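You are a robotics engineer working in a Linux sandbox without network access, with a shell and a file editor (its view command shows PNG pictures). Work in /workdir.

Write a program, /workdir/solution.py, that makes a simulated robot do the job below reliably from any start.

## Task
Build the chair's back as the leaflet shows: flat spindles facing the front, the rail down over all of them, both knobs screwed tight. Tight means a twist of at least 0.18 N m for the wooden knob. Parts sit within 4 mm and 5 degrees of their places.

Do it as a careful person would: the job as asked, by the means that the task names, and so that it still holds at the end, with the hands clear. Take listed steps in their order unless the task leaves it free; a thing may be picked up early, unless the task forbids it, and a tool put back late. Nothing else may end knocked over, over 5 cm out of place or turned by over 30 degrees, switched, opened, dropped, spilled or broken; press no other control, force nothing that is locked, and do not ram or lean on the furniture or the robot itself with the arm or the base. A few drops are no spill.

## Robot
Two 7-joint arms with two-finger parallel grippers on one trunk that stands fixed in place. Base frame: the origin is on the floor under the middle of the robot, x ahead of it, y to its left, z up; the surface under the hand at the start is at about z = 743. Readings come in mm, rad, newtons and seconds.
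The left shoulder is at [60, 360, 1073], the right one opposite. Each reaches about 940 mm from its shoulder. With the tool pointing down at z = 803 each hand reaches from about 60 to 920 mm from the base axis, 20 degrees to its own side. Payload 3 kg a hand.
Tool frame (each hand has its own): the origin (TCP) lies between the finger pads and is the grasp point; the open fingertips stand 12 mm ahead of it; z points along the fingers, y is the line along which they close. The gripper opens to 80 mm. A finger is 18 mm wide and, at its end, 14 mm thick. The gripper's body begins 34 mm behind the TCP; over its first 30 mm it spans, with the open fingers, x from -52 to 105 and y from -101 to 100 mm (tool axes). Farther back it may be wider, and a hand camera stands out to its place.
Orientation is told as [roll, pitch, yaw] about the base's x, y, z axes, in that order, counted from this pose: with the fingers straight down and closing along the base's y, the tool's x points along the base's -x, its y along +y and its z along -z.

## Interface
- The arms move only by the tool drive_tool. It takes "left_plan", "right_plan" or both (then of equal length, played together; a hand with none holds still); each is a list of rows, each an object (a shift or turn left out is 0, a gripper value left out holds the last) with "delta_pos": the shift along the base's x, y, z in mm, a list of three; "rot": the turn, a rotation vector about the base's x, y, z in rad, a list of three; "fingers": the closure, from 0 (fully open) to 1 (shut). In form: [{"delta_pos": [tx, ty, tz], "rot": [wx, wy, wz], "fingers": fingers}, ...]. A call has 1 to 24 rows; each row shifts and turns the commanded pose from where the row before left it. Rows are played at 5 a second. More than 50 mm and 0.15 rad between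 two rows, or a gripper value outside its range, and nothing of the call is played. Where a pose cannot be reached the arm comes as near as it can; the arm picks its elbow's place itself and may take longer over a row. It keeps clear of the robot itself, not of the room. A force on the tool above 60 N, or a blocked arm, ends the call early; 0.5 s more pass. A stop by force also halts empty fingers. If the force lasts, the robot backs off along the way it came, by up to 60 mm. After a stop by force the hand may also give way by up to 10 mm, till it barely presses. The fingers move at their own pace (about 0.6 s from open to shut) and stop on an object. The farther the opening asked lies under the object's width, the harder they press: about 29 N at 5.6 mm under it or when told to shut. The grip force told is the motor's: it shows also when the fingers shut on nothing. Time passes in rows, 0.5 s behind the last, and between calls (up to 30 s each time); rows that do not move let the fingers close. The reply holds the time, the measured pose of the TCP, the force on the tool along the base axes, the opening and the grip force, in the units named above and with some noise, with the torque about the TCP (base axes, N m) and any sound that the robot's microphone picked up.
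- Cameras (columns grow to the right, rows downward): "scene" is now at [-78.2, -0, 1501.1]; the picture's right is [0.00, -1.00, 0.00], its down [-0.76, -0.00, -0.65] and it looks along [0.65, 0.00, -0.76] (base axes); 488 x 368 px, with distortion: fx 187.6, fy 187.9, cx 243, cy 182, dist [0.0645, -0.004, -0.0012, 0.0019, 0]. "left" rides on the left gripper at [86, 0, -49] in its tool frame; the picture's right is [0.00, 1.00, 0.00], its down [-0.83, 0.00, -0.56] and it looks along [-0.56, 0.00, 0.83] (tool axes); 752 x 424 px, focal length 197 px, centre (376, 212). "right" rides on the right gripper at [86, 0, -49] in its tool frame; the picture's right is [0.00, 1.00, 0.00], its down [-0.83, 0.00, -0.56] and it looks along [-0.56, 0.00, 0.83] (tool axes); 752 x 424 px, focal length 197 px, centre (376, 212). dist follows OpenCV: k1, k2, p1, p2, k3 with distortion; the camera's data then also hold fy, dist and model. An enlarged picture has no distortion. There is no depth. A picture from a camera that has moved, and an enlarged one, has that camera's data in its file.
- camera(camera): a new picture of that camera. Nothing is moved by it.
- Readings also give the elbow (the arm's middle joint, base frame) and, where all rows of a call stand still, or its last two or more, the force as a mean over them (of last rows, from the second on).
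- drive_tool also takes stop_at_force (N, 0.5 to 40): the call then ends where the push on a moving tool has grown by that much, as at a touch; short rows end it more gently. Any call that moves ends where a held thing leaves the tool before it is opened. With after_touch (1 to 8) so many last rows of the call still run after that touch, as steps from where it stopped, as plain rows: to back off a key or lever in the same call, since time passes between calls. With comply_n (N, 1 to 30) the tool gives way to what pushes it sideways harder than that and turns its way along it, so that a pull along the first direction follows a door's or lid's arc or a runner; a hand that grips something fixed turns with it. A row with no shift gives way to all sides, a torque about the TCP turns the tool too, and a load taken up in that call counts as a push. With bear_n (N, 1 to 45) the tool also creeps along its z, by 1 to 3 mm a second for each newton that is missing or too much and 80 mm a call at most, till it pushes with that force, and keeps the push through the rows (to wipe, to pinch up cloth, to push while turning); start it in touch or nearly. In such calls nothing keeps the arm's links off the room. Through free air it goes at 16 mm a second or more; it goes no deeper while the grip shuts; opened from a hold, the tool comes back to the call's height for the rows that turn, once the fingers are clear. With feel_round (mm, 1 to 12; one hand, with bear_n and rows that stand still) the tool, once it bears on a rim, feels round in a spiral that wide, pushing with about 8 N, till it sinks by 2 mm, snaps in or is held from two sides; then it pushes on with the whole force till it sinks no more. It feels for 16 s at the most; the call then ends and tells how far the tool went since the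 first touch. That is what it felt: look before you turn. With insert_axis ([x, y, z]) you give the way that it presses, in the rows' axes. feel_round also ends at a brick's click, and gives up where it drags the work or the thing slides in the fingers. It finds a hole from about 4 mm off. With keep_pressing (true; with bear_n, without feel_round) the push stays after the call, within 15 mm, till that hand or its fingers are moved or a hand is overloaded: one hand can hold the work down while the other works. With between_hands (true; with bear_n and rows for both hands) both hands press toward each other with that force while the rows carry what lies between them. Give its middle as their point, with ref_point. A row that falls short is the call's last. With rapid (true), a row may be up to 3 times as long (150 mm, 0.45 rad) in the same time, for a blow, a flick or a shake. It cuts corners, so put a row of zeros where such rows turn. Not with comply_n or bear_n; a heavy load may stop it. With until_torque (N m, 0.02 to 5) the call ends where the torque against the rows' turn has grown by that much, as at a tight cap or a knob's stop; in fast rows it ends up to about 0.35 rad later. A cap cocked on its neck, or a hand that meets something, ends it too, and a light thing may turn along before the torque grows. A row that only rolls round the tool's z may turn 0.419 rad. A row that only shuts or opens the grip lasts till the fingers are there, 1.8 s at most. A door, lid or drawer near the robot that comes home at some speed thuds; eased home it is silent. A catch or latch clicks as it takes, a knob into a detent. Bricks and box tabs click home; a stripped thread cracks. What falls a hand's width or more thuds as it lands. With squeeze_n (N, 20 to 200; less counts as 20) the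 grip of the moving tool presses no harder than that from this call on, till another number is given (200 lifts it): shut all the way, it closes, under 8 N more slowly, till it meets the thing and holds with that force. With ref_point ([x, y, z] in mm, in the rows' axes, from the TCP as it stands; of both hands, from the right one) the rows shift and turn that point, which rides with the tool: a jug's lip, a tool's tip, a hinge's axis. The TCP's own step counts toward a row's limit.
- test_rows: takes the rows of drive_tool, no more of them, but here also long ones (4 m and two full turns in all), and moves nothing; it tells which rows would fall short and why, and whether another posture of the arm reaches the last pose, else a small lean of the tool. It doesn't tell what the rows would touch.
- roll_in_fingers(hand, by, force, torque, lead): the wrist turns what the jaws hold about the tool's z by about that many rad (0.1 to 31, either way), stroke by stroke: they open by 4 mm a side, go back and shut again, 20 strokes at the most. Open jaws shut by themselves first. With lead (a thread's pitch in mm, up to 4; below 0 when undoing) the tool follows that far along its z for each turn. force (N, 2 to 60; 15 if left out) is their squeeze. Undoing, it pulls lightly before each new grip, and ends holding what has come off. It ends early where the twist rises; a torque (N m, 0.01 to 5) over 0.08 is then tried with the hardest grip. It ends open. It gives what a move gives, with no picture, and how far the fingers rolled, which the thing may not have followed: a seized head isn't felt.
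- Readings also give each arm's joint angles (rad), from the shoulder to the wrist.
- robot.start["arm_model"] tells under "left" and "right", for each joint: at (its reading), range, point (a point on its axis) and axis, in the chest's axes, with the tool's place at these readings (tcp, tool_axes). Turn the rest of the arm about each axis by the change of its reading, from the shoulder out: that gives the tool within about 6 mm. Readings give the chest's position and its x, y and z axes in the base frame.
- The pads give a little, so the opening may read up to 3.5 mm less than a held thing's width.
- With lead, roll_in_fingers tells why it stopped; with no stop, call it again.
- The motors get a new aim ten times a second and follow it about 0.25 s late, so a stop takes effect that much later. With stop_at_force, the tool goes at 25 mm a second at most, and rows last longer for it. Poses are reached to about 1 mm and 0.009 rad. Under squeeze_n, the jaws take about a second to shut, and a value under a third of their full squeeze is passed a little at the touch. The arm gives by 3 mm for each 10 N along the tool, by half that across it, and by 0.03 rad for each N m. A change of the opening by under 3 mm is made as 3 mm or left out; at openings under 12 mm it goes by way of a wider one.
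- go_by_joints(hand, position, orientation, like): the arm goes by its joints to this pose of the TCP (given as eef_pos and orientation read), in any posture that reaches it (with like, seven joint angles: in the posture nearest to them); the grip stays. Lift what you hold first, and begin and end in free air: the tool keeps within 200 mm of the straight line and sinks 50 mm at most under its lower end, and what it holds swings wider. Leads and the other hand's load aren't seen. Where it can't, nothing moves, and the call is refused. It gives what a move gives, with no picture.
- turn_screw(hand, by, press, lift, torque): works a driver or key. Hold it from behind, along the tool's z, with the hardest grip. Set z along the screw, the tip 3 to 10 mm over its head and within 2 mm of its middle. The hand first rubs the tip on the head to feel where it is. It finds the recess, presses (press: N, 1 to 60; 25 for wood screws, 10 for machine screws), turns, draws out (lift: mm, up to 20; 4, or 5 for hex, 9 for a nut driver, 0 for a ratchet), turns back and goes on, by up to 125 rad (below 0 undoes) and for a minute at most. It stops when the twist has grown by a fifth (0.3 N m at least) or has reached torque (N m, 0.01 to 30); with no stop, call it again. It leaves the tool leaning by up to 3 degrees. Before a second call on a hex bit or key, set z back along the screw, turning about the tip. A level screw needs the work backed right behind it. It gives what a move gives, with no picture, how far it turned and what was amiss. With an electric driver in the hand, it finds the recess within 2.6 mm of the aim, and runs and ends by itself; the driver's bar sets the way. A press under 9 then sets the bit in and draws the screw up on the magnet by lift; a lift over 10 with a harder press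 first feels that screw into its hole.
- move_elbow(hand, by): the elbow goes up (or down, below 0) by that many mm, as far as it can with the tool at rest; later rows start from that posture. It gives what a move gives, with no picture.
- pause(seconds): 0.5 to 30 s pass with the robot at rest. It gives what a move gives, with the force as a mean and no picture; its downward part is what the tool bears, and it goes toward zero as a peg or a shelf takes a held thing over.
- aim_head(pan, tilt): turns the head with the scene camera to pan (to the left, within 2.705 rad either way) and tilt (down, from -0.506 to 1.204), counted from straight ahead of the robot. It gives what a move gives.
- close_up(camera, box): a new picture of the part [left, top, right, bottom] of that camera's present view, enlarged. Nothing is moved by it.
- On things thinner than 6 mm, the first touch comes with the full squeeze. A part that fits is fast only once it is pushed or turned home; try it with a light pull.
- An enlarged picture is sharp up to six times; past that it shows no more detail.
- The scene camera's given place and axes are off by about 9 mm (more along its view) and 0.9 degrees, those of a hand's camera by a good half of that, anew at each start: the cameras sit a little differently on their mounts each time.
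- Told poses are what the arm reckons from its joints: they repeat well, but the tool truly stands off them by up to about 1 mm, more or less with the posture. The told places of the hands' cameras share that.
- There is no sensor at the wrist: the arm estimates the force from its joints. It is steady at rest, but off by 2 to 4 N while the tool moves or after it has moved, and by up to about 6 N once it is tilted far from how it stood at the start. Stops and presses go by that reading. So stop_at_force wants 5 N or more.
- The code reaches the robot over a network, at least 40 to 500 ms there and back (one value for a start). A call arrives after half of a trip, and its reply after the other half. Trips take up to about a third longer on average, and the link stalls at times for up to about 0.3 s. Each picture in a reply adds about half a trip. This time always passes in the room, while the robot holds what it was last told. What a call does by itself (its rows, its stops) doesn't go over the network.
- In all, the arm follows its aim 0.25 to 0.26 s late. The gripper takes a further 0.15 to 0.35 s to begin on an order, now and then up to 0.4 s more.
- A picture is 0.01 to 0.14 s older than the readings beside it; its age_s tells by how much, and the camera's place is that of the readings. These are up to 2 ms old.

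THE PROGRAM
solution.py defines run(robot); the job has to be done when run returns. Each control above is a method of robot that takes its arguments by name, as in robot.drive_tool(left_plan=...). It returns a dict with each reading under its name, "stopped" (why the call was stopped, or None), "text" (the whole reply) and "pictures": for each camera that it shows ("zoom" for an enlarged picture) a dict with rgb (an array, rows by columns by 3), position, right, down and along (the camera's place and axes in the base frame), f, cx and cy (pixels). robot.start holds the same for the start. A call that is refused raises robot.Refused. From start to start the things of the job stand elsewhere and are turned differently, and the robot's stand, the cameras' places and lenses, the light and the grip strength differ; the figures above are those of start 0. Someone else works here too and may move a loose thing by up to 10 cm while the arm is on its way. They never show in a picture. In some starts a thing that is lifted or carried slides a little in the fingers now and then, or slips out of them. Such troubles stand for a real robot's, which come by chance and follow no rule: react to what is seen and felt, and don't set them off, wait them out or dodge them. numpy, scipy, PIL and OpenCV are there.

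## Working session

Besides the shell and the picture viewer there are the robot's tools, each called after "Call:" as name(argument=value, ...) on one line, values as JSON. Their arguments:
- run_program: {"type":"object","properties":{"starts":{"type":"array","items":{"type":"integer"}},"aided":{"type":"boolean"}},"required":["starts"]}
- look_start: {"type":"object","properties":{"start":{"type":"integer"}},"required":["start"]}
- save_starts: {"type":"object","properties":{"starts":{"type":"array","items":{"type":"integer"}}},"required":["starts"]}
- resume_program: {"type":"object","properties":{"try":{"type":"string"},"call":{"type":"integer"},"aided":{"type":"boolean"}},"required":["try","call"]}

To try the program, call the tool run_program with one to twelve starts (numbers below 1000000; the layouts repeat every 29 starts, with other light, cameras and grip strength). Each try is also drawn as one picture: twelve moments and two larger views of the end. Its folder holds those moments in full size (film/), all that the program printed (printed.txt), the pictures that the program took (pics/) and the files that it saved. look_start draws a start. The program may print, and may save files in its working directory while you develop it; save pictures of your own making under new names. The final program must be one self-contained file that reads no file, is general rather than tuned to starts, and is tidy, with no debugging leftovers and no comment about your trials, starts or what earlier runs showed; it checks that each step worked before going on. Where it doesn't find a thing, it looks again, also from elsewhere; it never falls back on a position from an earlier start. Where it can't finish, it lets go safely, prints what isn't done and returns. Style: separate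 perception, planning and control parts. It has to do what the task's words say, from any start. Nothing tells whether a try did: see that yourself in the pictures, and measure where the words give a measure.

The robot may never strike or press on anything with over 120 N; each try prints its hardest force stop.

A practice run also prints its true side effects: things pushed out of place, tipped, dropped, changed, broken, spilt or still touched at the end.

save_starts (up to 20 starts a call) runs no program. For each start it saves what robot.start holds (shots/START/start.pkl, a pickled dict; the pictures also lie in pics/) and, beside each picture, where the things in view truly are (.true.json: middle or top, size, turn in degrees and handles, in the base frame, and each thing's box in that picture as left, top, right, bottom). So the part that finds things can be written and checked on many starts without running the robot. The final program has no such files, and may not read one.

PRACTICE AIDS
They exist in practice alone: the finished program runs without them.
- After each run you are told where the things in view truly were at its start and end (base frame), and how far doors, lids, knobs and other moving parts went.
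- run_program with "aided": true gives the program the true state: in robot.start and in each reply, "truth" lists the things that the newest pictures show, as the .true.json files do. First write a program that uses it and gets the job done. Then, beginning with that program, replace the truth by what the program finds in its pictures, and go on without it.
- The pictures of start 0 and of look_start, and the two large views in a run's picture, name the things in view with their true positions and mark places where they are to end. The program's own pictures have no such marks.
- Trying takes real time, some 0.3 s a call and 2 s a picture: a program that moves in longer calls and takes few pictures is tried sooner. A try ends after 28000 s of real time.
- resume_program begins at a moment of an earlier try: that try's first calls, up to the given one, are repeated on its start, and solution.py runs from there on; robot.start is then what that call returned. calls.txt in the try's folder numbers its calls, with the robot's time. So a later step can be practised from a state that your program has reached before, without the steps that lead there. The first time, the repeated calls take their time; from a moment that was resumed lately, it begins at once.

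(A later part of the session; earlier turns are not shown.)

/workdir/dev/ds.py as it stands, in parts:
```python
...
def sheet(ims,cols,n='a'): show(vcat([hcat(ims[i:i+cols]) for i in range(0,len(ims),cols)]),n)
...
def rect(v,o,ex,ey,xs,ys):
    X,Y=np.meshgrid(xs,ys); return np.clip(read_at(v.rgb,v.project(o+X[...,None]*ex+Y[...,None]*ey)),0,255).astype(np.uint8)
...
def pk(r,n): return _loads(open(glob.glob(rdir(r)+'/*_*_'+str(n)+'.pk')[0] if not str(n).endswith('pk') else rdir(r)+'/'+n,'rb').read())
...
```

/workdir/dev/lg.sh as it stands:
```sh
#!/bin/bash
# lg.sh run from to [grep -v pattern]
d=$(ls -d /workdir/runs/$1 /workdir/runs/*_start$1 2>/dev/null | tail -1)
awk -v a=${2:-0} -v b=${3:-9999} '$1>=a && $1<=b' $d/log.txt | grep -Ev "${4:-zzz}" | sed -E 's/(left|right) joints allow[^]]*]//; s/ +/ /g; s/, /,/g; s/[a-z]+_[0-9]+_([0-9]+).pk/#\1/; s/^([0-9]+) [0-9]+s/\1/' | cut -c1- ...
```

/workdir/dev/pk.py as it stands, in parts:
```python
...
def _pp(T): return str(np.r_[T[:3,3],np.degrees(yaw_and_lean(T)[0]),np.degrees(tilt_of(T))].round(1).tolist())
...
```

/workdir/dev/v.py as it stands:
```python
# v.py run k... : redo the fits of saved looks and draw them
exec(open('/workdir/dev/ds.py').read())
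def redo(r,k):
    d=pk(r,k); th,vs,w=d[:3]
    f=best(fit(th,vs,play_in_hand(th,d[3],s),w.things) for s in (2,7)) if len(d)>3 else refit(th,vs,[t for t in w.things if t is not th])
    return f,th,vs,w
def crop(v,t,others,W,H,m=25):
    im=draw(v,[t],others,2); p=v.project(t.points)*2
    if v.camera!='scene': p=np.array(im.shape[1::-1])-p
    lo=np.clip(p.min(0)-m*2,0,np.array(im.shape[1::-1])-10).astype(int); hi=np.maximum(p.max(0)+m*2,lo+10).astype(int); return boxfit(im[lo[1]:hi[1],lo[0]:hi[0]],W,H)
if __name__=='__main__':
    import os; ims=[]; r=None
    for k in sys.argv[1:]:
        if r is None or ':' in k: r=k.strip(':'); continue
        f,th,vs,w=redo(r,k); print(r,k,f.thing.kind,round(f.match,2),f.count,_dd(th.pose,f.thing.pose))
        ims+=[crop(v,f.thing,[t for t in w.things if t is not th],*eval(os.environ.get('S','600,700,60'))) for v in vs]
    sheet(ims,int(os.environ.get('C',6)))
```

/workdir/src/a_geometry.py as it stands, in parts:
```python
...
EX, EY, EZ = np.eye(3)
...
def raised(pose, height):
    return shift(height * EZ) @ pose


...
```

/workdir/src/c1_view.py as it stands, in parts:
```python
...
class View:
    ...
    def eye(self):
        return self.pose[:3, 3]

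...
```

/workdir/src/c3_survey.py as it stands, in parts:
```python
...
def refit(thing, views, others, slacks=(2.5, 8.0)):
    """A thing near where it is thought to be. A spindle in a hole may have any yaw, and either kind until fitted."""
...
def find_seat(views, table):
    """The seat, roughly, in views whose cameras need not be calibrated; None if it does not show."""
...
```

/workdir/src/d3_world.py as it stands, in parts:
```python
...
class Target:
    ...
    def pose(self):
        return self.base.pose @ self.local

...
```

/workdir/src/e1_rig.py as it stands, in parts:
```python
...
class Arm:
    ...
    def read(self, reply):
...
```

```bash
cd /workdir && cat dev/ds.py dev/pk.py dev/vs.py; ls runs | tail -8; bash dev/lg.sh 012_start3 0 130 | head -90
```

```text
import sys,glob,pickle,time
for f in sorted(glob.glob('/workdir/src/*.py')): exec(compile(open(f).read(),f,'exec'))
np.set_printoptions(suppress=True,precision=2,linewidth=200)
RUNS={int(d.split('start')[1]):d for d in glob.glob('/workdir/runs/01[01]_start*')}
def load(s,n,mount=np.eye(4)):
    d=pickle.load(open((RUNS[s] if s in RUNS else s)+'/'+n+'.pkl','rb'))
    cam=d.get('camera') or ('scene' if 'scene' in n else 'left' if ('left' in n or n[:4] in('rail','knob')) else 'right')
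    bl=d['blinds']
    if 'camera' not in d:
        F=d['told']@turn(0.596*EX); F[:3,3]=0
        bl=[box(carry(inverse(F),p).min(0),carry(inverse(F),p).max(0),0,F) for p in bl]
    v=View(cam,d['told'],d['focal'],d['centre'],cv2.imdecode(d['jpg'],1),mount[cam] if isinstance(mount,dict) else d.get('mount',mount),bl); v.d=d
    return v
def truth(s): return pickle.load(open(RUNS[s]+'/truth.pkl','rb'))
def hcat(ims):
    h=max(i.shape[0] for i in ims)
    return np.hstack([np.pad(i,((0,h-i.shape[0]),(0,2),(0,0))) for i in ims])
def vcat(ims):
    w=max(i.shape[1] for i in ims)
    return np.vstack([np.pad(i,((0,2),(0,w-i.shape[1]),(0,0))) for i in ims])
def show(im,n='a',w=None):
    if w and im.shape[1]>w: im=cv2.resize(im,None,fx=w/im.shape[1],fy=w/im.shape[1],interpolation=cv2.INTER_AREA)
    cv2.imwrite(f'/workdir/view/{n}.png',im[...,::-1] if im.ndim==3 else im)
def fitw(im,w): return cv2.resize(im,None,fx=w/im.shape[1],fy=w/im.shape[1],interpolation=cv2.INTER_AREA)
def grey(a,lo,hi): return np.repeat((np.clip((np.nan_to_num(a)-lo)/(hi-lo),0,1)*255).astype(np.uint8)[...,None],3,-1)
def start(i): return pickle.load(open(f'/workdir/shots/{i}/start.pkl','rb'))
def true_things(tr):
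    out=[]; leaf=None
    for x in tr:
        c=np.array(x['centre'],float); yaw=np.radians(x['yaw']); z0=x['foot_top_z'][0]; n=x['name']
        if n=='chair seat': out.append(Thing('seat',upright([*c[:2],z0+34],yaw)@shift(0,149.5,0)))
        elif n=='top rail': out.append(Thing('rail',upright([*c[:2],z0],yaw)@shift(0,27,0)))
        elif n=='wooden knob': out.append(Thing('knob',upright([*c[:2],z0],0)))
        elif n=='spindle block': out.append(Thing('block',upright([*c[:2],z0+35],yaw+(np.pi/2 if x['size'][0]<100 else 0))))
        elif 'spindle' in n:
            if x['tilt']<20: out.append(Thing(n.split()[0],upright([*c[:2],z0],yaw),'standing'))
            else: out.append(Thing(n.split()[0],upright(c,yaw)@turn(np.pi/2*EX)@shift(0,0,-94.5)))
        elif n=='leaflet': leaf=box(-np.array(x['size'])/2,np.array(x['size'])/2,0,upright(c,yaw))
    return out,leaf
def topview(th,leaf=None,sc=0.5,im=None,col=None):
    if im is None: im=np.full((int(1000*sc),int(1400*sc),3),255,np.uint8)
    px=lambda P:np.int32(np.c_[(700-P[:,1])*sc,(1150-P[:,0])*sc]*16)
    for t in th:
        for p in t.pieces(): cv2.polylines(im,[cv2.convexHull(px(p))],True,col or ((200,0,0) if t.state=='loose' and t.kind in('flat','round') else (0,0,0)),1,cv2.LINE_AA,4)
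    if leaf: cv2.polylines(im,[cv2.convexHull(px(carry(leaf[0],corners(-leaf[1],leaf[1]))))],True,(0,0,200),1,cv2.LINE_AA,4)
    for s in (1,-1): cv2.polylines(im,[px(ring(800,0,90)+(60,360*s,0))],True,(0,160,0),1,cv2.LINE_AA,4)
    return im

def draw(v,things,others=(),sc=1):
    im=np.ascontiguousarray(np.clip(v.rgb,0,255).astype(np.uint8))
    if sc!=1: im=cv2.resize(im,None,fx=sc,fy=sc,interpolation=cv2.INTER_CUBIC if sc>1 else cv2.INTER_AREA)
    for t in things:
        o=outline_of(t,v,others)
        if not o: continue
        off,cl=o.nearest_edges(3.5*o.tolerance()); ok=(cl>.22)&(abs(off)<1.3*o.tolerance())
        for p,k in zip((v.project(o.points)+.5)*sc-.5,ok): cv2.circle(im,tuple(int(x*16) for x in p),14,(0,255,0) if k else (255,0,255),-1,cv2.LINE_AA,4)
    return im if v.camera=='scene' else np.ascontiguousarray(im[::-1,::-1])
def boxfit(im,w,h):
    k=min(w/im.shape[1],h/im.shape[0]); return cv2.resize(im,None,fx=k,fy=k,interpolation=cv2.INTER_AREA)
def sheet(ims,cols,n='a'): show(vcat([hcat(ims[i:i+cols]) for i in range(0,len(ims),cols)]),n)
def pp(T): return np.r_[T[:3,3],np.degrees(yaw_and_lean(T)[0]),np.degrees(tilt_of(T))]
def rect(v,o,ex,ey,xs,ys):
    X,Y=np.meshgrid(xs,ys); return np.clip(read_at(v.rgb,v.project(o+X[...,None]*ex+Y[...,None]*ey)),0,255).astype(np.uint8)
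def gridded(v,o,ex,ey,xr,yr,st,g=10,gamma=1):
    xs=np.arange(xr[0],xr[1],st); ys=np.arange(yr[1],yr[0],-st)
    im=np.ascontiguousarray((255*(rect(v,o,ex,ey,xs,ys)/255)**gamma).astype(np.uint8)); ov=im.copy()
    X=range(int(np.ceil(xr[0]/g))*g,int(xr[1]),g); Y=range(int(np.ceil(yr[0]/g))*g,int(yr[1]),g)
    for x in X: ov[:,min(len(xs)-1,int(round((x-xr[0])/st)))]=(0,255,0)
    for y in Y: ov[min(len(ys)-1,int(round((yr[1]-y)/st)))]=(0,255,0)
    im=cv2.addWeighted(im,.75,ov,.25,0)
    for x in X: cv2.putText(im,str(x),(int((x-xr[0])/st),10),0,.35,(255,255,0))
    for y in Y: cv2.putText(im,str(y),(0,int((yr[1]-y)/st)),0,.35,(255,255,0))
    return im
exec(open('/workdir/dev/pk.py').read())
def rdir(r): return (glob.glob('/workdir/runs/'+r) or sorted(glob.glob('/workdir/runs/*_start'+r)))[-1]
def pk(r,n): return _loads(open(glob.glob(rdir(r)+'/*_*_'+str(n)+'.pk')[0] if not str(n).endswith('pk') else rdir(r)+'/'+n,'rb').read())
def state(r,n): return _loads(zlib.decompress(open(rdir(r)+'/state_%03d.pk'%n,'rb').read()))
import pickle,io,time,sys,base64,zlib,traceback
class _P(pickle.Pickler):
    def persistent_id(s,o):
        if isinstance(o,type) and globals().get(o.__name__) is o and o.__module__==Thing.__module__: return o.__name__
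        if isinstance(o,View): return ('view',o.camera,o.told,o.pose,o.focal,o.centre,cv2.imencode('.jpg',np.clip(o.rgb,0,255).astype(np.uint8),[1,97,cv2.IMWRITE_JPEG_SAMPLING_FACTOR,cv2.IMWRITE_JPEG_SAMPLING_FACTOR_444])[1].tobytes(),o.blinds)
class _U(pickle.Unpickler):
    def persistent_load(s,p):
        if isinstance(p,str): return globals()[p]
        v=View(p[1],p[2],p[4],p[5],cv2.imdecode(np.frombuffer(p[6],np.uint8),1),blinds=p[7]); v.pose=p[3]; return v
def _dumps(o):
    b=io.BytesIO(); _P(b).dump(o); return b.getvalue()
def _loads(b): return _U(io.BytesIO(b)).load()
def _pp(T): return str(np.r_[T[:3,3],np.degrees(yaw_and_lean(T)[0]),np.degrees(tilt_of(T))].round(1).tolist())
def _tp(T): y,l=yaw_and_lean(T@FINGERS_DOWN); return str(np.r_[T[:3,3],np.degrees([y,l[0],l[1]])].round().astype(int).tolist())
def _dd(A,B): D=inverse(A)@B; return str(np.r_[D[:3,3],np.degrees(rotvec_of(D))].round(1).tolist())
# vs.py run k : redo take_stock and draw
__name__='x'
exec(open('/workdir/dev/v.py').read())
_,vs,w=pk(sys.argv[1],sys.argv[2]); print(_pp(w.seat.pose)); t=time.time(); r=Eyes(None,w).take_stock(vs); print(r,round(time.time()-t),w.missing(),*[t.kind[:2]+t.state[0]+(_pp(t.pose) if t.state=='loose' else str(t.place)) for t in w.things])
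sel=[int(x) for x in sys.argv[3:]] or range(min(len(vs),6))
sheet([boxfit(draw(vs[i],w.things,w.things),800,560) for i in sel],2)
011_start48
011_start52
011_start62
011_start64
011_start80
011_start97
012_start0
012_start3
1 . {} ('l','[439,320,1250,0,0,0]',1250.5,80.0,[-1.0,1.2,0.3],[0.03,-0.18,0.0]) ('r','[439,-321,1250,0,0,0]',1249.8,80.0,[-0.2,-1.0,-1.1],[0.18,0.12,0.01]) right joints allow a turn about th
6 . {} ('l','[359,373,1150,-64,0,14]',1150.0,80.0,[-0.4,0.1,0.6],[0.05,-0.06,0.11]) ('r','[359,-27,1150,64,0,14]',1149.9,80.0,[-2.2,-2.4,-0.7],[0.26,-0.09,0.1]) right joints allow a turn abo
9 . {} ('l','[360,373,1090,-7,0,0]',1089.9,80.0,[-0.1,1.5,-0.5],[-0.07,-0.05,0.0]) ('r','[360,-27,1090,7,0,0]',1089.9,80.0,[1.4,-2.5,-0.3],[0.26,0.38,0.08]) right joints allow a turn about t
12 . {} ('l','[417,373,1119,-79,0,-29]',1119.2,80.0,[-0.6,0.8,-0.4],[0.1,-0.12,0.02]) ('r','[416,-26,1120,79,0,-28]',1120.0,80.0,[-0.4,-2.5,-0.6],[0.22,0.27,0.03]) right joints allow a turn 
15 . {} ('l','[456,372,1090,-159,0,0]',1090.2,80.0,[-0.6,-0.9,0.8],[0.09,-0.07,0.04]) ('r','[456,-27,1090,159,0,0]',1089.7,80.0,[-0.2,-2.2,-0.3],[0.11,0.12,0.15]) right joints allow a turn a
18 . {} ('l','[396,372,1130,-96,29,-6]',1129.6,80.0,[-1.7,-1.3,0.0],[0.42,-0.15,0.08]) ('r','[396,-27,1130,96,-28,-6]',1129.8,80.0,[0.1,-0.4,-0.6],[0.23,0.22,0.01]) right joints allow a turn
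20 calibrate True (13,0.6) [460.0,165.4,778.3,6.2,0.0] #1
21 . {} ('l','[439,320,1251,0,0,0]',1250.7,80.0,[-1.4,1.5,1.0],[-0.19,-0.12,-0.08]) ('r','[439,-321,1250,0,0,0]',1249.8,80.0,[-1.5,0.6,-0.6],[0.01,0.02,-0.13]) right joints allow a turn abou
30 . {} ('l','[419,600,1190,-63,0,-12]',1189.7,80.0,[-0.6,0.6,-0.3],[0.16,-0.03,-0.16]) ('r','[419,-600,1190,63,0,-11]',1189.6,80.0,[2.2,0.2,-0.4],[-0.04,0.48,0.19]) right joints allow a tur
40 stock True missing [] sel bll ros0 ros1 ros2 ros3 fls4 fls5 knl knl ral fll #2 17cpu
40 se[459.8,165.8,778.3,6.1,0.0] bl[475.6,-238.3,778.4,6.7,0.0] kn[372.3,407.2,743.6,0.0,0.0] kn[513.9,371.3,744.5,0.0,0.0] ra[480.5,308.7,743.8,-1.6,0.0] fl[790.3,-334.6,749.9,-176.3,90.0]
40 TAKE right flat loose None None [787,-287,756,94,0,0] at 48 w 11.6
41 . {} ('r','[787,-287,876,94,0,0]',875.8,23.7,[-0.5,0.1,-1.2],[0.09,0.02,0.09]) 
43 locate flat True 0.71/174 [-0.4,-0.8,-0.0,0.0,-0.2,-0.0] #3
44 . {} ('r','[787,-287,786,94,0,0]',786.2,23.7,[1.7,-0.8,0.2],[0.16,0.3,0.1]) 
45 . {'stop_at_force': 10} ('r','[787,-287,755,94,0,0]',755.3,23.9,[-1.5,1.5,2.9],[0.02,0.08,0.23]) 
46 . {} ('r','[787,-287,755,94,0,0]',755.3,10.9,[-0.9,0.8,3.0],[0.07,-0.11,0.2]) 
47 . {} ('r','[786,-287,799,94,0,0]',798.6,10.9,[-1.4,-2.2,-2.0],[0.32,-0.1,-0.13]) 
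47 HANDOVER right [480,-48,1066,90,0,-45] [480,48,1154,-90,0,-45]
48 . {} ('r','[479,-48,1066,90,0,-45]',1066.0,10.9,[1.7,-0.8,0.3],[0.08,0.23,0.08]) 
51 inhand flat True 0.74/332 [0.1,-1.0,0.5,0.1,-0.0,2.2] 3 #4
52 . {} ('r','[478,-50,1066,89,-2,-45]',1066.3,10.9,[-0.8,-0.5,-1.6],[0.18,0.34,-0.03]) 
53 . {} ('l','[477,85,1192,-90,0,-45]',1192.1,29.8,[0.0,1.6,-0.5],[0.15,0.05,-0.05]) 
56 inhand flat True 0.69/338 [-0.6,0.1,0.1,0.0,0.1,0.3] 3 #5
57 . {} ('l','[477,69,1176,-90,0,-45]',1176.2,29.8,[0.8,2.1,-0.9],[0.21,0.18,-0.2]) 
58 . {'stop_at_force': 10} ('l','[478,46,1153,-90,0,-45]',1152.9,29.8,[-0.5,1.7,-0.1],[0.23,0.05,-0.01]) 
59 . {} ('l','[478,46,1153,-90,0,-45]',1153.0,9.2,[-0.1,1.0,-0.3],[0.26,0.04,0.0]) 
60 . {} ('r','[478,-49,1066,89,-2,-45]',1066.1,44.9,[1.6,0.0,-0.1],[0.05,0.45,0.16]) 
61 . {} ('r','[476,-92,1108,89,-2,-45]',1108.2,44.9,[-0.3,-1.7,-2.1],[0.43,0.27,0.06]) 
61 PUT left flat fitted 3 [460,166,931,-84,0,0] 931.3
62 . {} ('r','[418,-601,1189,63,0,-11]',1189.1,44.9,[-0.7,-2.0,-0.6],[0.28,0.24,0.07]) 
63 . {} ('l','[459,165,972,-84,0,0]',972.4,9.2,[-0.7,0.3,-0.3],[0.1,-0.04,-0.09]) 
65 locate seat True 0.77/303 [0.1,0.0,0.1,0.0,0.0,-0.1] #6
65 inhand flat True 0.75/118 [0.2,0.8,-0.9,-1.1,-0.1,-0.4] 1 #7
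66 . {} ('l','[459,170,963,-83,0,-1]',962.8,9.2,[-0.1,-0.4,0.3],[0.19,-0.07,0.02]) 
67 . {'stop_at_force': 12} ('l','[459,169,930,-83,0,-1]',930.3,9.2,[-0.2,-0.1,2.1],[0.16,-0.1,-0.01]) 
68 . {} ('l','[458,170,929,-83,0,-1]',928.9,30.2,[0.0,-0.3,-0.2],[0.14,-0.02,0.04]) 
69 . {} ('l','[458,170,980,-83,0,-1]',979.8,30.2,[-1.1,1.0,-0.5],[0.03,-0.05,0.02]) 
71 locate flat True 0.73/95 [-0.4,2.9,-0.3,0.8,0.3,-9.3] #8
71 -> standing [460.7,163.0,754.0,176.7,0.8]
71 TAKE left flat standing seat 3 [460,165,931,-78,0,0] at 177 w 9.0
72 . {} ('l','[459,165,981,-78,0,0]',981.0,30.2,[-1.1,1.3,-1.5],[-0.03,0.03,-0.02]) 
74 locate flat True 0.74/90 [-0.2,0.0,-0.1,0.1,0.1,1.9] #9
75 . {} ('l','[459,165,964,-77,0,0]',963.5,30.2,[-0.8,0.5,0.7],[0.1,-0.07,0.03]) 
76 . {'stop_at_force': 10} ('l','[459,165,931,-77,0,0]',931.1,30.2,[-0.8,0.0,1.2],[0.21,-0.18,0.21]) 
77 . {} ('l','[459,165,931,-77,0,0]',931.1,9.0,[-0.7,-0.1,1.2],[0.22,-0.19,0.21]) 
78 . {} ('l','[459,165,976,-77,0,0]',975.9,9.0,[-0.9,0.3,-0.9],[0.18,-0.19,-0.03]) 
78 PUT left flat fitted 5 [548,165,931,-69,0,1] 931.4
79 . {} ('l','[548,164,972,-69,0,1]',971.9,9.0,[-0.1,0.0,-0.3],[0.07,-0.02,-0.02]) 
81 locate seat True 0.81/279 [-0.1,-0.8,-0.3,0.0,0.0,0.1] #10
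81 inhand flat True 0.81/127 [1.6,-2.8,-1.5,-1.4,-0.5,-2.7] 1 #11
82 . {} ('l','[548,166,963,-66,0,-1]',963.3,9.0,[-1.5,1.2,1.1],[-0.02,-0.21,-0.01]) 
83 . {'stop_at_force': 12} ('l','[548,165,931,-66,0,-1]',930.9,9.0,[-1.0,0.6,3.2],[0.05,-0.06,0.12]) 
84 . {} ('l','[548,166,930,-66,0,-1]',930.0,30.0,[-1.5,0.9,1.1],[-0.02,-0.18,0.15]) 
85 . {} ('l','[547,166,980,-66,0,-1]',979.9,30.0,[-1.2,2.6,-0.3],[-0.11,-0.14,-0.03]) 
87 locate flat True 0.79/93 [-0.9,1.5,-0.1,0.6,0.2,1.8] #12
87 -> fitted [549.5,163.1,753.9,-172.1,0.6]
87 TAKE right flat standing block 5 [570,-227,930,-5,0,0] at 177 w 9.0
88 . {} ('l','[419,599,1190,-63,0,-12]',1189.8,30.0,[-0.4,-0.3,1.0],[0.19,0.03,-0.02]) 
89 . {} ('r','[569,-229,980,-5,0,0]',980.0,30.0,[-1.4,-0.7,-0.5],[0.24,0.05,0.03]) 
91 locate block True 0.74/40 [-0.7,-0.2,-0.0,0.0,0.0,0.1] #13
91 locate flat True 0.74/71 [-1.5,-2.4,-0.2,-0.2,0.4,2.0] #14
92 . {} ('r','[570,-228,961,-3,0,0]',961.2,30.0,[-0.2,-2.4,-1.8],[0.29,0.17,0.14]) 
93 . {'stop_at_force': 10} ('r','[570,-228,929,-3,0,0]',929.0,30.0,[0.0,-1.1,0.5],[0.19,0.12,0.15]) 
94 . {} ('r','[570,-228,929,-3,0,0]',928.9,9.0,[0.0,-1.1,0.5],[0.21,0.12,0.15]) 
95 . {} ('r','[570,-228,974,-3,0,0]',974.2,9.0,[0.9,-2.3,-0.3],[0.28,0.34,-0.18]) 
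95 PUT right flat fitted 1 [373,146,931,81,0,0] 931.1
96 . {} ('r','[372,146,971,81,0,0]',970.6,9.0,[-1.5,-1.6,-1.9],[0.24,-0.11,0.02]) 
98 locate seat True 0.86/225 [0.2,0.3,-0.3,0.0,0.0,-0.1] #15
98 inhand flat True 0.75/124 [-0.4,-1.2,-1.4,0.8,-0.3,2.0] 1 #16
99 . {} ('r','[371,142,961,79,0,-1]',960.7,9.0,[-1.7,-2.4,-0.7],[0.21,-0.05,0.15]) 
100 . {'stop_at_force': 12} ('r','[371,143,932,79,0,-1]',931.6,8.8,[-1.8,-0.4,10.0],[0.06,-0.05,0.28]) 
101 . {} ('r','[371,143,931,79,0,-1]',931.2,29.8,[-1.8,-2.2,2.8],[0.18,0.03,0.19]) 
102 . {} ('r','[371,142,978,79,0,-1]',977.5,29.8,[1.0,-1.5,-1.5],[0.19,0.31,0.09]) 
104 locate flat True 0.81/99 [-0.8,-2.5,-0.2,-0.9,0.2,4.5] #17
104 -> standing [374.1,148.7,753.7,-169.4,0.9]
104 TAKE left flat standing seat 1 [374,146,931,-34,0,0] at 177 w 9.0
105 . {} ('r','[418,-600,1189,63,0,-11]',1188.9,29.8,[-0.1,-1.5,0.3],[0.03,0.1,-0.06]) 
106 . {} ('l','[373,144,981,-34,0,0]',980.9,30.0,[-0.5,-0.8,1.2],[0.19,-0.03,-0.04]) 
108 locate flat True 0.80/89 [-1.1,3.9,-0.1,1.3,0.4,-7.5] #18
109 . {} ('l','[374,144,964,-42,-1,-1]',963.6,30.0,[-1.0,1.6,-0.1],[-0.09,-0.15,0.09]) 
110 . {'stop_at_force': 10} ('l','[374,144,931,-42,-1,-1]',931.0,30.0,[-1.3,1.2,0.1],[-0.05,-0.26,0.04]) 
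111 . {} ('l','[374,143,931,-42,0,-1]',931.2,8.8,[0.1,1.8,0.9],[0.21,-0.29,0.05]) 
112 . {} ('l','[374,144,976,-42,-1,-1]',976.1,8.8,[-0.1,-0.2,0.5],[0.11,-0.03,-0.12]) 
112 PUT left flat fitted 3 [460,165,931,-39,-1,0] 930.8
113 . {} ('l','[460,164,972,-39,-1,-1]',972.4,8.8,[-0.4,0.1,0.0],[0.01,-0.09,-0.06]) 
115 locate seat True 0.78/208 [0.4,-0.1,0.2,0.0,0.0,-0.0] #19
115 inhand flat True 0.80/117 [2.8,-1.8,-2.0,-0.9,-1.2,-0.5] 1 #20
116 . {} ('l','[459,164,963,-38,-1,-2]',963.2,8.8,[-1.9,0.2,-0.2],[0.14,-0.23,0.07]) 
117 . {'stop_at_force': 12} ('l','[460,163,956,-38,-1,-2]',956.0,8.8,[0.1,1.2,0.4],[0.05,-0.08,-0.02]) stopped in row 1 (left hand): the force on the tool changed by as much as was asked; th
```

```bash
cd /workdir && bash dev/lg.sh 012_start0 0 999 '^[0-9]+ [0-9]+s +\. \{\}' | grep -E "stock|TROUBLE|se\[|thud|stopped" | cut -c1-260; grep -n -i "thud" runs/012_start0/log.txt | cut -c1-400; bash dev/lg.sh 012_start3 205 262 '^[0-9]+ [0-9]+s +\. \{\}'
```

```text
40 stock True missing [] sel bll ros0 ros1 ros2 ros3 fls4 fls5 fls6 knl knl ral #2 13cpu
40 se[486.3,148.4,778.1,4.9,0.0] bl[601.6,-284.5,778.3,12.8,0.0] kn[389.2,404.6,743.4,0.0,0.0] kn[612.7,407.0,744.0,0.0,0.0] ra[501.2,298.1,743.9,2.3,0.0]
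78 . {'stop_at_force': 12} ('l','[485,139,946,67,0,-4]',945.7,9.2,[-0.1,0.5,2.7],[-0.04,-0.06,-0.01]) stopped in row 1 (left hand): the force on the tool changed by as much as was asked; the
84 . {'stop_at_force': 12} ('l','[483,138,956,68,0,-3]',956.1,9.2,[-0.8,-1.6,0.7],[0.09,-0.1,0.13]) stopped in row 1 (left hand): the force on the tool changed by as much as was asked; the c
90 . {'stop_at_force': 12} ('l','[484,139,944,70,-1,-3]',944.5,9.2,[-1.4,0.5,1.4],[0.03,-0.05,0.18]) stopped in row 1 (left hand): the force on the tool changed by as much as was asked; the 
91 TROUBLE the flat spindle does not go down
112 stock True missing [] sel flh bll ros0 ros1 ros2 ros3 fls4 fls5 knl knl ral #19 16cpu
112 se[486.8,148.5,777.8,4.9,0.0] bl[601.5,-284.6,778.4,12.7,0.0] kn[389.2,404.5,743.9,0.0,0.0] kn[612.7,406.8,743.9,0.0,0.0] ra[501.5,298.2,743.6,2.3,0.0]
117 . {'stop_at_force': 12} ('l','[403,137,940,-111,0,-2]',940.5,9.2,[0.0,-2.0,-1.8],[0.07,-0.08,0.15]) stopped in row 1 (left hand): the force on the tool changed by as much as was asked; t
123 . {'stop_at_force': 12} ('l','[402,138,940,-109,0,-3]',940.3,9.2,[-1.8,-2.1,0.9],[-0.06,-0.27,0.11]) stopped in row 1 (left hand): the force on the tool changed by as much as was asked; 
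125 TROUBLE a move fell short (out of reach)
146 stock True missing [] sel flh bll ros0 ros1 ros2 ros3 fls4 fls5 knl knl ral #24 14cpu
146 se[489.7,165.9,777.8,2.7,0.0] bl[601.5,-284.3,778.3,12.8,0.0] kn[389.2,404.7,743.4,0.0,0.0] kn[612.7,407.1,743.9,0.0,0.0] ra[501.5,298.2,743.8,2.3,0.0]
154 . {'stop_at_force': 12} ('l','[491,171,938,-109,0,-7]',937.8,8.2,[-1.5,-2.1,-2.5],[-0.11,-0.25,0.31]) stopped in row 1 (left hand): the force on the tool changed by as much as was asked;
212 . {'stop_at_force': 12} ('r','[492,159,940,92,0,-3]',940.4,9.2,[-0.9,-0.2,1.8],[0.1,-0.06,0.06]) stopped in row 1 (right hand): the force on the tool changed by as much as was asked; the
218 . {'stop_at_force': 12} ('r','[491,158,940,93,0,-2]',939.8,9.2,[0.6,0.4,0.8],[0.05,0.11,0.15]) stopped in row 1 (right hand): the force on the tool changed by as much as was asked; the c
224 . {'stop_at_force': 12} ('r','[490,158,939,94,0,-1]',938.6,9.2,[-0.4,-0.4,2.1],[0.01,-0.02,0.15]) stopped in row 1 (right hand): the force on the tool changed by as much as was asked; th
225 TROUBLE the flat spindle does not go down
246 stock True missing [] sel flf1 flh bll ros0 ros1 ros2 ros3 fls4 knl knl ral #52 12cpu
246 se[487.5,164.7,777.8,3.1,0.0] bl[601.7,-284.5,778.5,12.8,0.0] kn[612.9,406.9,743.7,0.0,0.0] kn[389.2,404.5,743.5,0.0,0.0] ra[501.4,298.0,743.6,2.4,0.0]
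251 . {'stop_at_force': 12} ('r','[488,157,954,97,0,0]',954.0,9.0,[-1.2,-0.2,1.0],[-0.03,-0.09,0.04]) stopped in row 1 (right hand): the force on the tool changed by as much as was asked; th
257 . {'stop_at_force': 12} ('r','[489,157,940,96,0,-1]',940.5,8.8,[-2.6,0.4,0.2],[0.02,-0.15,-0.03]) stopped in row 1 (right hand): the force on the tool changed by as much as was asked; th
263 . {'stop_at_force': 12} ('r','[490,156,954,96,0,0]',953.8,8.8,[-1.1,-0.2,-0.4],[-0.08,0.01,-0.12]) stopped in row 1 (right hand): the force on the tool changed by as much as was asked; t
269 . {'stop_at_force': 12} ('r','[489,157,940,96,0,-1]',940.4,8.8,[-0.4,-0.7,1.5],[0.12,0.02,0.08]) stopped in row 1 (right hand): the force on the tool changed by as much as was asked; the
270 TROUBLE the flat spindle does not go down
291 stock True missing [] sel flf1 flh bll ros0 ros1 ros2 ros3 fls4 knl knl ral #61 13cpu
291 se[486.3,164.2,777.8,3.4,0.0] bl[601.8,-284.6,778.4,12.8,0.0] kn[613.0,407.0,743.5,0.0,0.0] kn[389.4,404.6,743.4,0.0,0.0] ra[501.4,298.1,743.4,2.4,0.0]
296 . {'stop_at_force': 12} ('r','[532,156,941,96,0,0]',940.9,8.8,[-1.6,0.0,0.7],[-0.02,0.0,-0.02]) stopped in row 1 (right hand): the force on the tool changed by as much as was asked; the 
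302 . {'stop_at_force': 12} ('r','[532,155,942,98,0,0]',941.9,8.8,[-0.7,1.0,2.8],[0.15,0.03,0.0]) stopped in row 1 (right hand): the force on the tool changed by as much as was asked; the co
308 . {'stop_at_force': 12} ('r','[533,157,954,97,1,2]',953.6,8.8,[-0.1,-0.7,-0.7],[0.03,0.04,-0.02]) stopped in row 1 (right hand): the force on the tool changed by as much as was asked; th
314 . {'stop_at_force': 12} ('r','[532,158,940,98,0,1]',939.7,8.8,[-0.3,-0.5,1.5],[0.17,-0.02,0.07]) stopped in row 1 (right hand): the force on the tool changed by as much as was asked; the
315 TROUBLE the flat spindle does not go down
326 TROUBLE the flat spindle has slipped out of the right hand
348 stock True missing ['flat','flat'] sel bll ros0 ros1 ros2 ros3 fls4 knl knl ral #70 19cpu
348 se[487.8,164.1,778.4,3.3,0.0] bl[601.7,-284.7,778.6,12.8,0.0] kn[612.9,407.0,744.0,0.0,0.0] kn[389.2,404.6,743.5,0.0,0.0] ra[501.2,298.1,743.8,2.4,0.0]
357 stock True missing ['flat'] sel bll ros0 ros1 ros2 ros3 fls4 knl knl ral fll #71 31cpu
357 se[486.0,164.3,778.3,2.6,0.0] bl[601.8,-284.7,778.4,12.8,0.0] kn[612.9,406.9,744.2,0.0,0.0] kn[389.1,404.6,743.5,0.0,0.0] ra[501.2,298.3,743.7,2.3,0.0] fl[551.3,-158.3,750.0,2.7,85.2]
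366 stock True missing [] sel bll ros0 ros1 ros2 ros3 fls4 knl knl ral fll fll #72 36cpu
366 se[486.1,164.4,778.3,1.8,0.0] bl[601.7,-284.8,778.4,12.9,0.0] kn[612.9,406.9,744.2,0.0,0.0] kn[389.2,404.6,743.4,0.0,0.0] ra[501.2,298.3,743.8,2.3,0.0] fl[546.3,-160.2,750.6,1.9,85.2] fl
375 TROUBLE the flat spindle has slipped out of the right hand
396 stock True missing ['flat','flat','flat'] sel bll ros0 ros1 ros2 ros3 knl knl ral #75 33cpu
396 se[485.9,164.3,778.0,0.5,0.0] bl[601.4,-284.5,778.4,12.8,0.0] kn[612.4,406.9,744.1,0.0,0.0] kn[389.0,404.5,743.6,0.0,0.0] ra[501.2,298.1,744.0,2.4,0.0]
405 stock True missing ['flat','flat','flat'] sel bll ros0 ros1 ros2 ros3 knl knl ral #76 48cpu
405 se[486.0,164.4,778.0,-1.2,0.0] bl[601.6,-284.7,778.2,12.8,0.0] kn[389.2,404.7,743.3,0.0,0.0] kn[613.1,407.0,744.1,0.0,0.0] ra[501.3,298.4,743.7,2.3,0.0]
242:326 362s      . {} ('l', '[422, 581, 1196, -58, 0, -11]', 1196.0, 79.6, [-0.9, -0.6, 0.4], [-0.03, 0.04, 0.02]) ('r', '[421, -581, 1194, 58, 0, -11]', 1194.2, 0.0, [-1.3, -0.8, 0.1], [0.08, -0.02, -0.09]) left joints allow a turn about the tool's z of: [3.142, -3.665] right joints allow a turn about the tool's z of: [3.665, -3.142] heard: thud stopped in row 9 (right hand)
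246:327 362s      . {} ('l', '[420, 599, 1190, -63, 0, -12]', 1189.8, 79.6, [0.1, 0.2, 1.2], [-0.13, 0.15, 0.01]) left joints allow a turn about the tool's z of: [2.967, -3.84] heard: thud, thud
206 locate seat True 0.73/189 [-0.6,-0.0,0.3,0.0,0.0,0.1] #48
206 inhand round True 0.79/32 [2.7,-2.2,-1.3,-0.6,-0.8,0.0] 1 #49
208 . {'stop_at_force': 12} ('l','[595,158,957,156,-1,1]',956.8,9.0,[-1.4,0.4,0.6],[0.11,-0.03,0.06]) stopped in row 1 (left hand): the force on the tool changed by as much as was asked; the
212 locate seat True 0.71/177 [0.0,-0.1,-0.0,0.0,0.0,0.0] #50
212 inhand round True 0.87/59 [-0.8,0.5,-0.2,0.2,0.2,-0.0] 1 #51
214 . {'stop_at_force': 12} ('l','[594,158,932,156,0,1]',931.9,8.8,[-1.2,-0.1,5.4],[0.01,-0.26,-0.04]) 
218 locate round True 0.81/48 [0.5,0.2,0.1,-0.1,0.2,-0.0] #52
218 -> fitted [592.9,157.1,754.5,-144.0,0.3]
218 TAKE left rail loose None None [480,309,767,-2,0,0] at 23 w 26.0
222 locate rail True 0.82/216 [-2.7,-0.1,1.5,0.0,0.0,-0.0] #53
224 . {'stop_at_force': 10} ('l','[478,308,769,-2,0,0]',769.3,50.0,[-0.8,0.5,0.5],[-0.02,-0.11,0.02]) 
226 PUT left rail fitted 0 [460,166,951,6,0,0] 951.4
227 elbow left [-0.61,-0.46,1.02,2.46,0.47,0.99,0.2] [17.0,244.1,1374.8]
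229 locate seat True 0.88/95 [-2.0,-0.4,0.1,0.0,0.0,0.2] #54
231 inhand rail True 0.73/330 [0.3,-0.2,-3.7,-0.1,0.2,-0.2] 3 #55
233 . {'stop_at_force': 12} ('l','[458,165,954,6,0,0]',954.4,26.2,[-2.2,0.2,1.5],[0.12,0.1,0.25]) 
237 locate rail True 0.77/149 [-0.8,-0.2,0.3,0.0,0.0,-0.2] #56
237 -> fitted [456.8,165.3,928.8,6.1,0.0]
237 TAKE left knob loose None None [514,371,763,30,0,0] at 18 w 30.0
240 locate knob True 0.93/172 [-0.0,-0.2,0.1,0.0,0.0,0.0] #57
242 . {'stop_at_force': 10} ('l','[515,371,764,30,0,0]',763.5,50.2,[-2.2,0.4,-1.1],[-0.04,-0.15,0.06]) 
244 PUT left knob fitted 1 [639,144,990,21,0,0] 989.5
247 locate seat True 0.73/88 [3.2,0.5,0.2,0.0,0.0,-0.2] #58
247 inhand knob True 0.81/114 [-1.0,-0.9,-0.7,-1.6,2.3,-0.0] 1 #59
249 . {'stop_at_force': 12} ('l','[644,145,996,21,0,-3]',996.2,29.2,[-1.8,-0.9,-1.1],[0.16,-0.18,0.05]) stopped in row 1 (left hand): the force on the tool changed by as much as was asked; t
253 locate seat True 0.72/95 [-0.2,-0.3,0.3,0.0,0.0,-0.0] #60
253 inhand knob True 0.79/119 [-0.2,-0.1,0.2,-0.1,-0.8,0.0] 1 #61
255 . {'stop_at_force': 12} ('l','[642,144,990,21,0,-2]',990.5,29.2,[-1.1,1.4,5.9],[0.16,0.01,0.1]) 
259 locate knob True 0.92/167 [-0.1,-0.8,0.3,0.0,0.0,0.0] #62
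259 -> fitted [641.7,143.3,971.8,-8.9,0.0]
259 SCREW right [642,143,990,81,0,0] 1.9
```

```bash
cd /workdir && cat > /tmp/a.py <<'E'
exec(open('/workdir/dev/ds.py').read())
_,vs,w=pk('012_start0',75)
print([(v.camera,v.rgb.shape,round(v.focal)) for v in vs])
ims=[]
for v in vs[:5]:
    ims.append(rect(v,np.array([0,0,w.seat.pose[2,3]+5]),-EY,EX,np.arange(-260,260,1.0),np.arange(760,240,-1.0)))
sheet(ims,3)
E
python3 /tmp/a.py; ls runs/012_start0 | grep -v '\.pk'; tail -5 runs/012_start0/calls.txt
```

```text
[('scene', (372, 937, 3), 484), ('left', (805, 1482, 3), 530), ('right', (805, 1482, 3), 530), ('left', (805, 1482, 3), 530), ('right', (805, 1482, 3), 530)]
calls.txt
film
film.png
log.txt
pics
printed.txt
solution.py
410 554.2 s close_up
411 554.5 s close_up
412 554.6 s close_up
413 554.8 s close_up
414 554.9 s close_up
```

View /workdir/view/a.png

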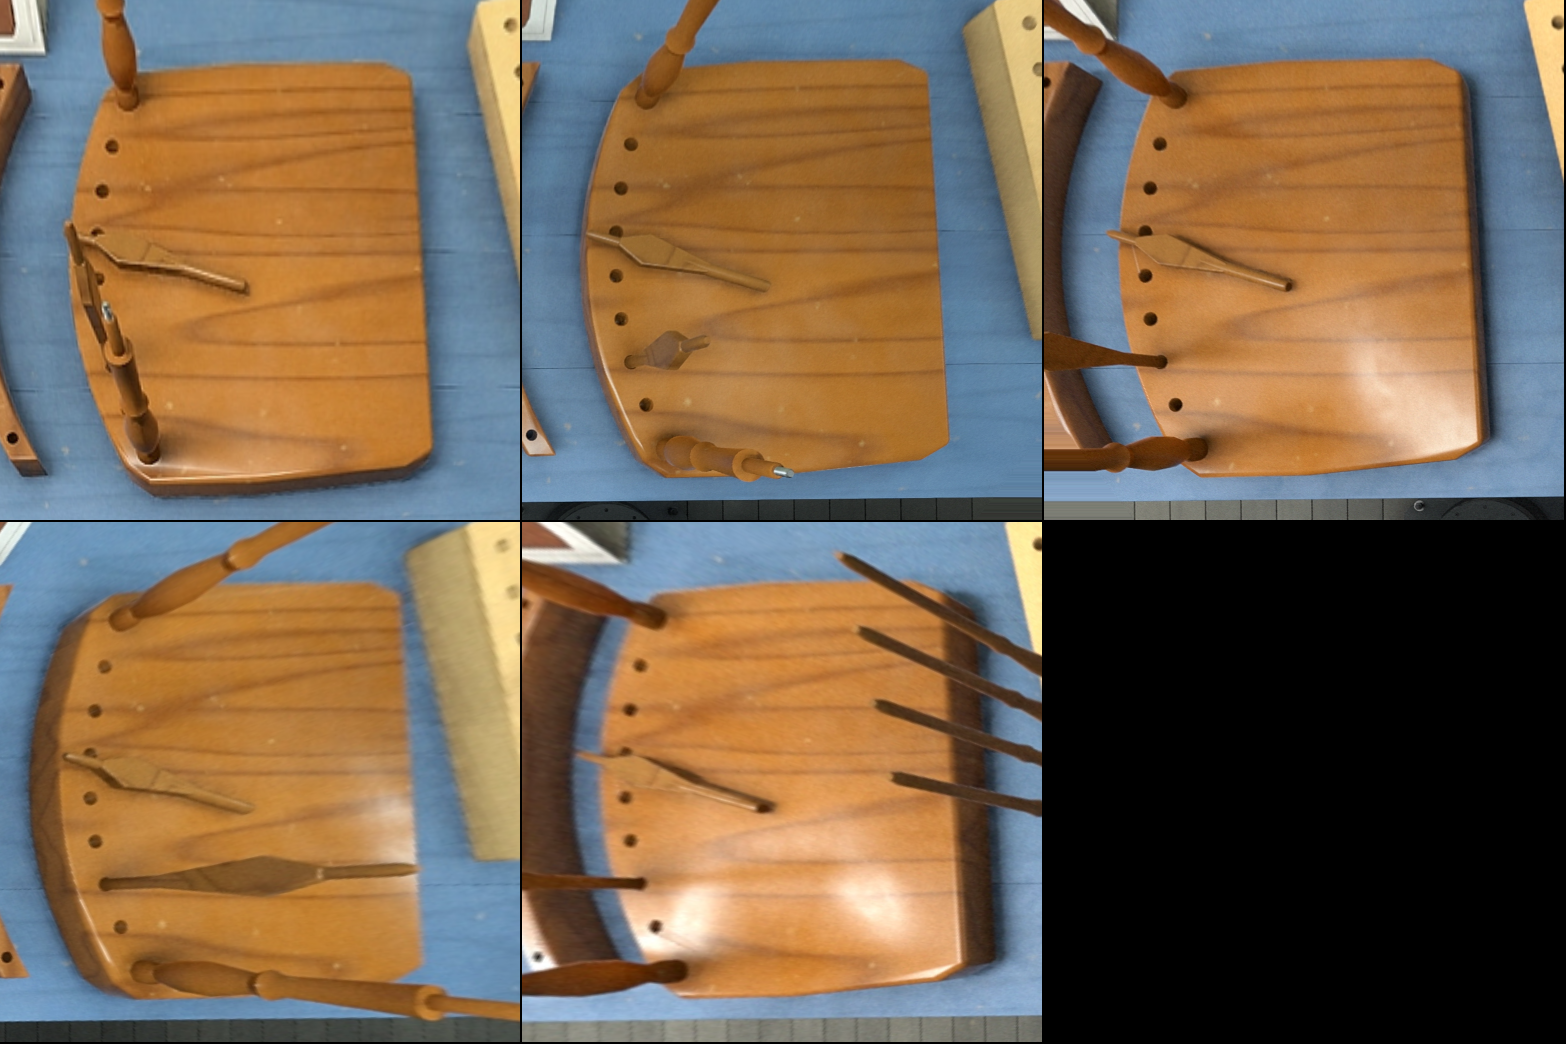

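```bash
cd /workdir && cat > /tmp/a.py <<'E'
exec(open('/workdir/dev/ds.py').read())
for r,k in (('012_start0',2),('012_start3',2),('012_start0',24),('012_start0',52),('012_start0',70),('012_start0',75)):
    _,vs,w=pk(r,k); seat=w.seat
    out=[]
    for sl in (2.5,8,20):
        t=time.time(); f=refit(seat,vs,(),[sl]); out.append((sl,round(f.match,2),_pp(f.thing.pose),round(time.time()-t,1)))
    t=time.time(); g=find_seat(vs,w.table); f=refit(replace(g,pose=raised(g.pose,seat.pose[2,3]-g.pose[2,3])),vs,())
    print(k,*out,'| find',round(f.match,2),_pp(f.thing.pose),round(time.time()-t,1))
E
python3 /tmp/a.py
```

```text
2 (2.5, 0.82, '[486.3, 148.4, 778.1, 5.0, 0.0]', 0.7) (8, 0.82, '[486.3, 148.4, 778.1, 5.0, 0.0]', 0.6) (20, 0.82, '[486.3, 148.4, 778.1, 5.0, 0.0]', 0.6) | find 0.82 [486.3, 148.4, 778.1, 5.0, 0.0] 1.4
2 (2.5, 0.83, '[459.8, 165.8, 778.3, 6.1, 0.0]', 0.6) (8, 0.84, '[459.8, 165.8, 778.3, 6.1, 0.0]', 0.6) (20, 0.84, '[459.8, 165.8, 778.3, 6.1, 0.0]', 0.6) | find 0.84 [459.8, 165.8, 778.3, 6.1, 0.0] 1.4
24 (2.5, 0.43, '[488.6, 160.2, 778.9, 4.7, 0.0]', 1.0) (8, 0.8, '[489.7, 165.9, 777.8, 2.7, 0.0]', 0.5) (20, 0.8, '[489.7, 165.9, 777.8, 2.7, 0.0]', 0.6) | find 0.8 [489.7, 165.9, 777.8, 2.7, 0.0] 1.4
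52 (2.5, 0.8, '[487.5, 164.7, 777.8, 3.1, 0.0]', 0.6) (8, 0.8, '[487.5, 164.7, 777.8, 3.1, 0.0]', 0.6) (20, 0.8, '[487.5, 164.7, 777.8, 3.1, 0.0]', 0.6) | find 0.8 [487.5, 164.7, 777.8, 3.1, 0.0] 1.4
70 (2.5, 0.56, '[487.7, 164.1, 778.3, 3.6, 0.0]', 0.8) (8, 0.57, '[487.8, 164.1, 778.4, 3.5, 0.0]', 0.7) (20, 0.57, '[487.8, 164.0, 778.4, 3.5, 0.0]', 0.7) | find 0.79 [486.1, 164.2, 778.1, 3.4, 0.0] 1.4
75 (2.5, 0.24, '[486.7, 164.1, 778.7, 1.6, 0.0]', 1.0) (8, 0.23, '[483.2, 162.9, 779.0, 3.8, 0.0]', 1.0) (20, 0.31, '[439.8, 159.7, 778.0, 3.5, 0.0]', 0.9) | find 0.78 [485.9, 164.3, 778.0, 3.4, 0.0] 1.5
```

```bash
cd /workdir && cat > /tmp/a.py <<'E'
exec(open('/workdir/dev/ds.py').read())
for r,k in (('012_start0',24),('012_start0',52),('012_start0',61),('012_start0',70),('012_start0',75),('012_start3',54),('012_start3',58)):
    w=pk(r,k)[2]; R=w.seat.pose[:3,:3]; print(r,k,np.abs(R@R.T-np.eye(3)).max())
E
python3 /tmp/a.py
```

```text
012_start0 24 3.3855140912919524e-12
012_start0 52 5.972775862783664e-07
012_start0 61 0.0001452348039572282
012_start0 70 0.03595135077268208
012_start0 75 0.5282259567727088
012_start3 54 1.961200091216142e-10
012_start3 58 5.883467046885471e-10
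```

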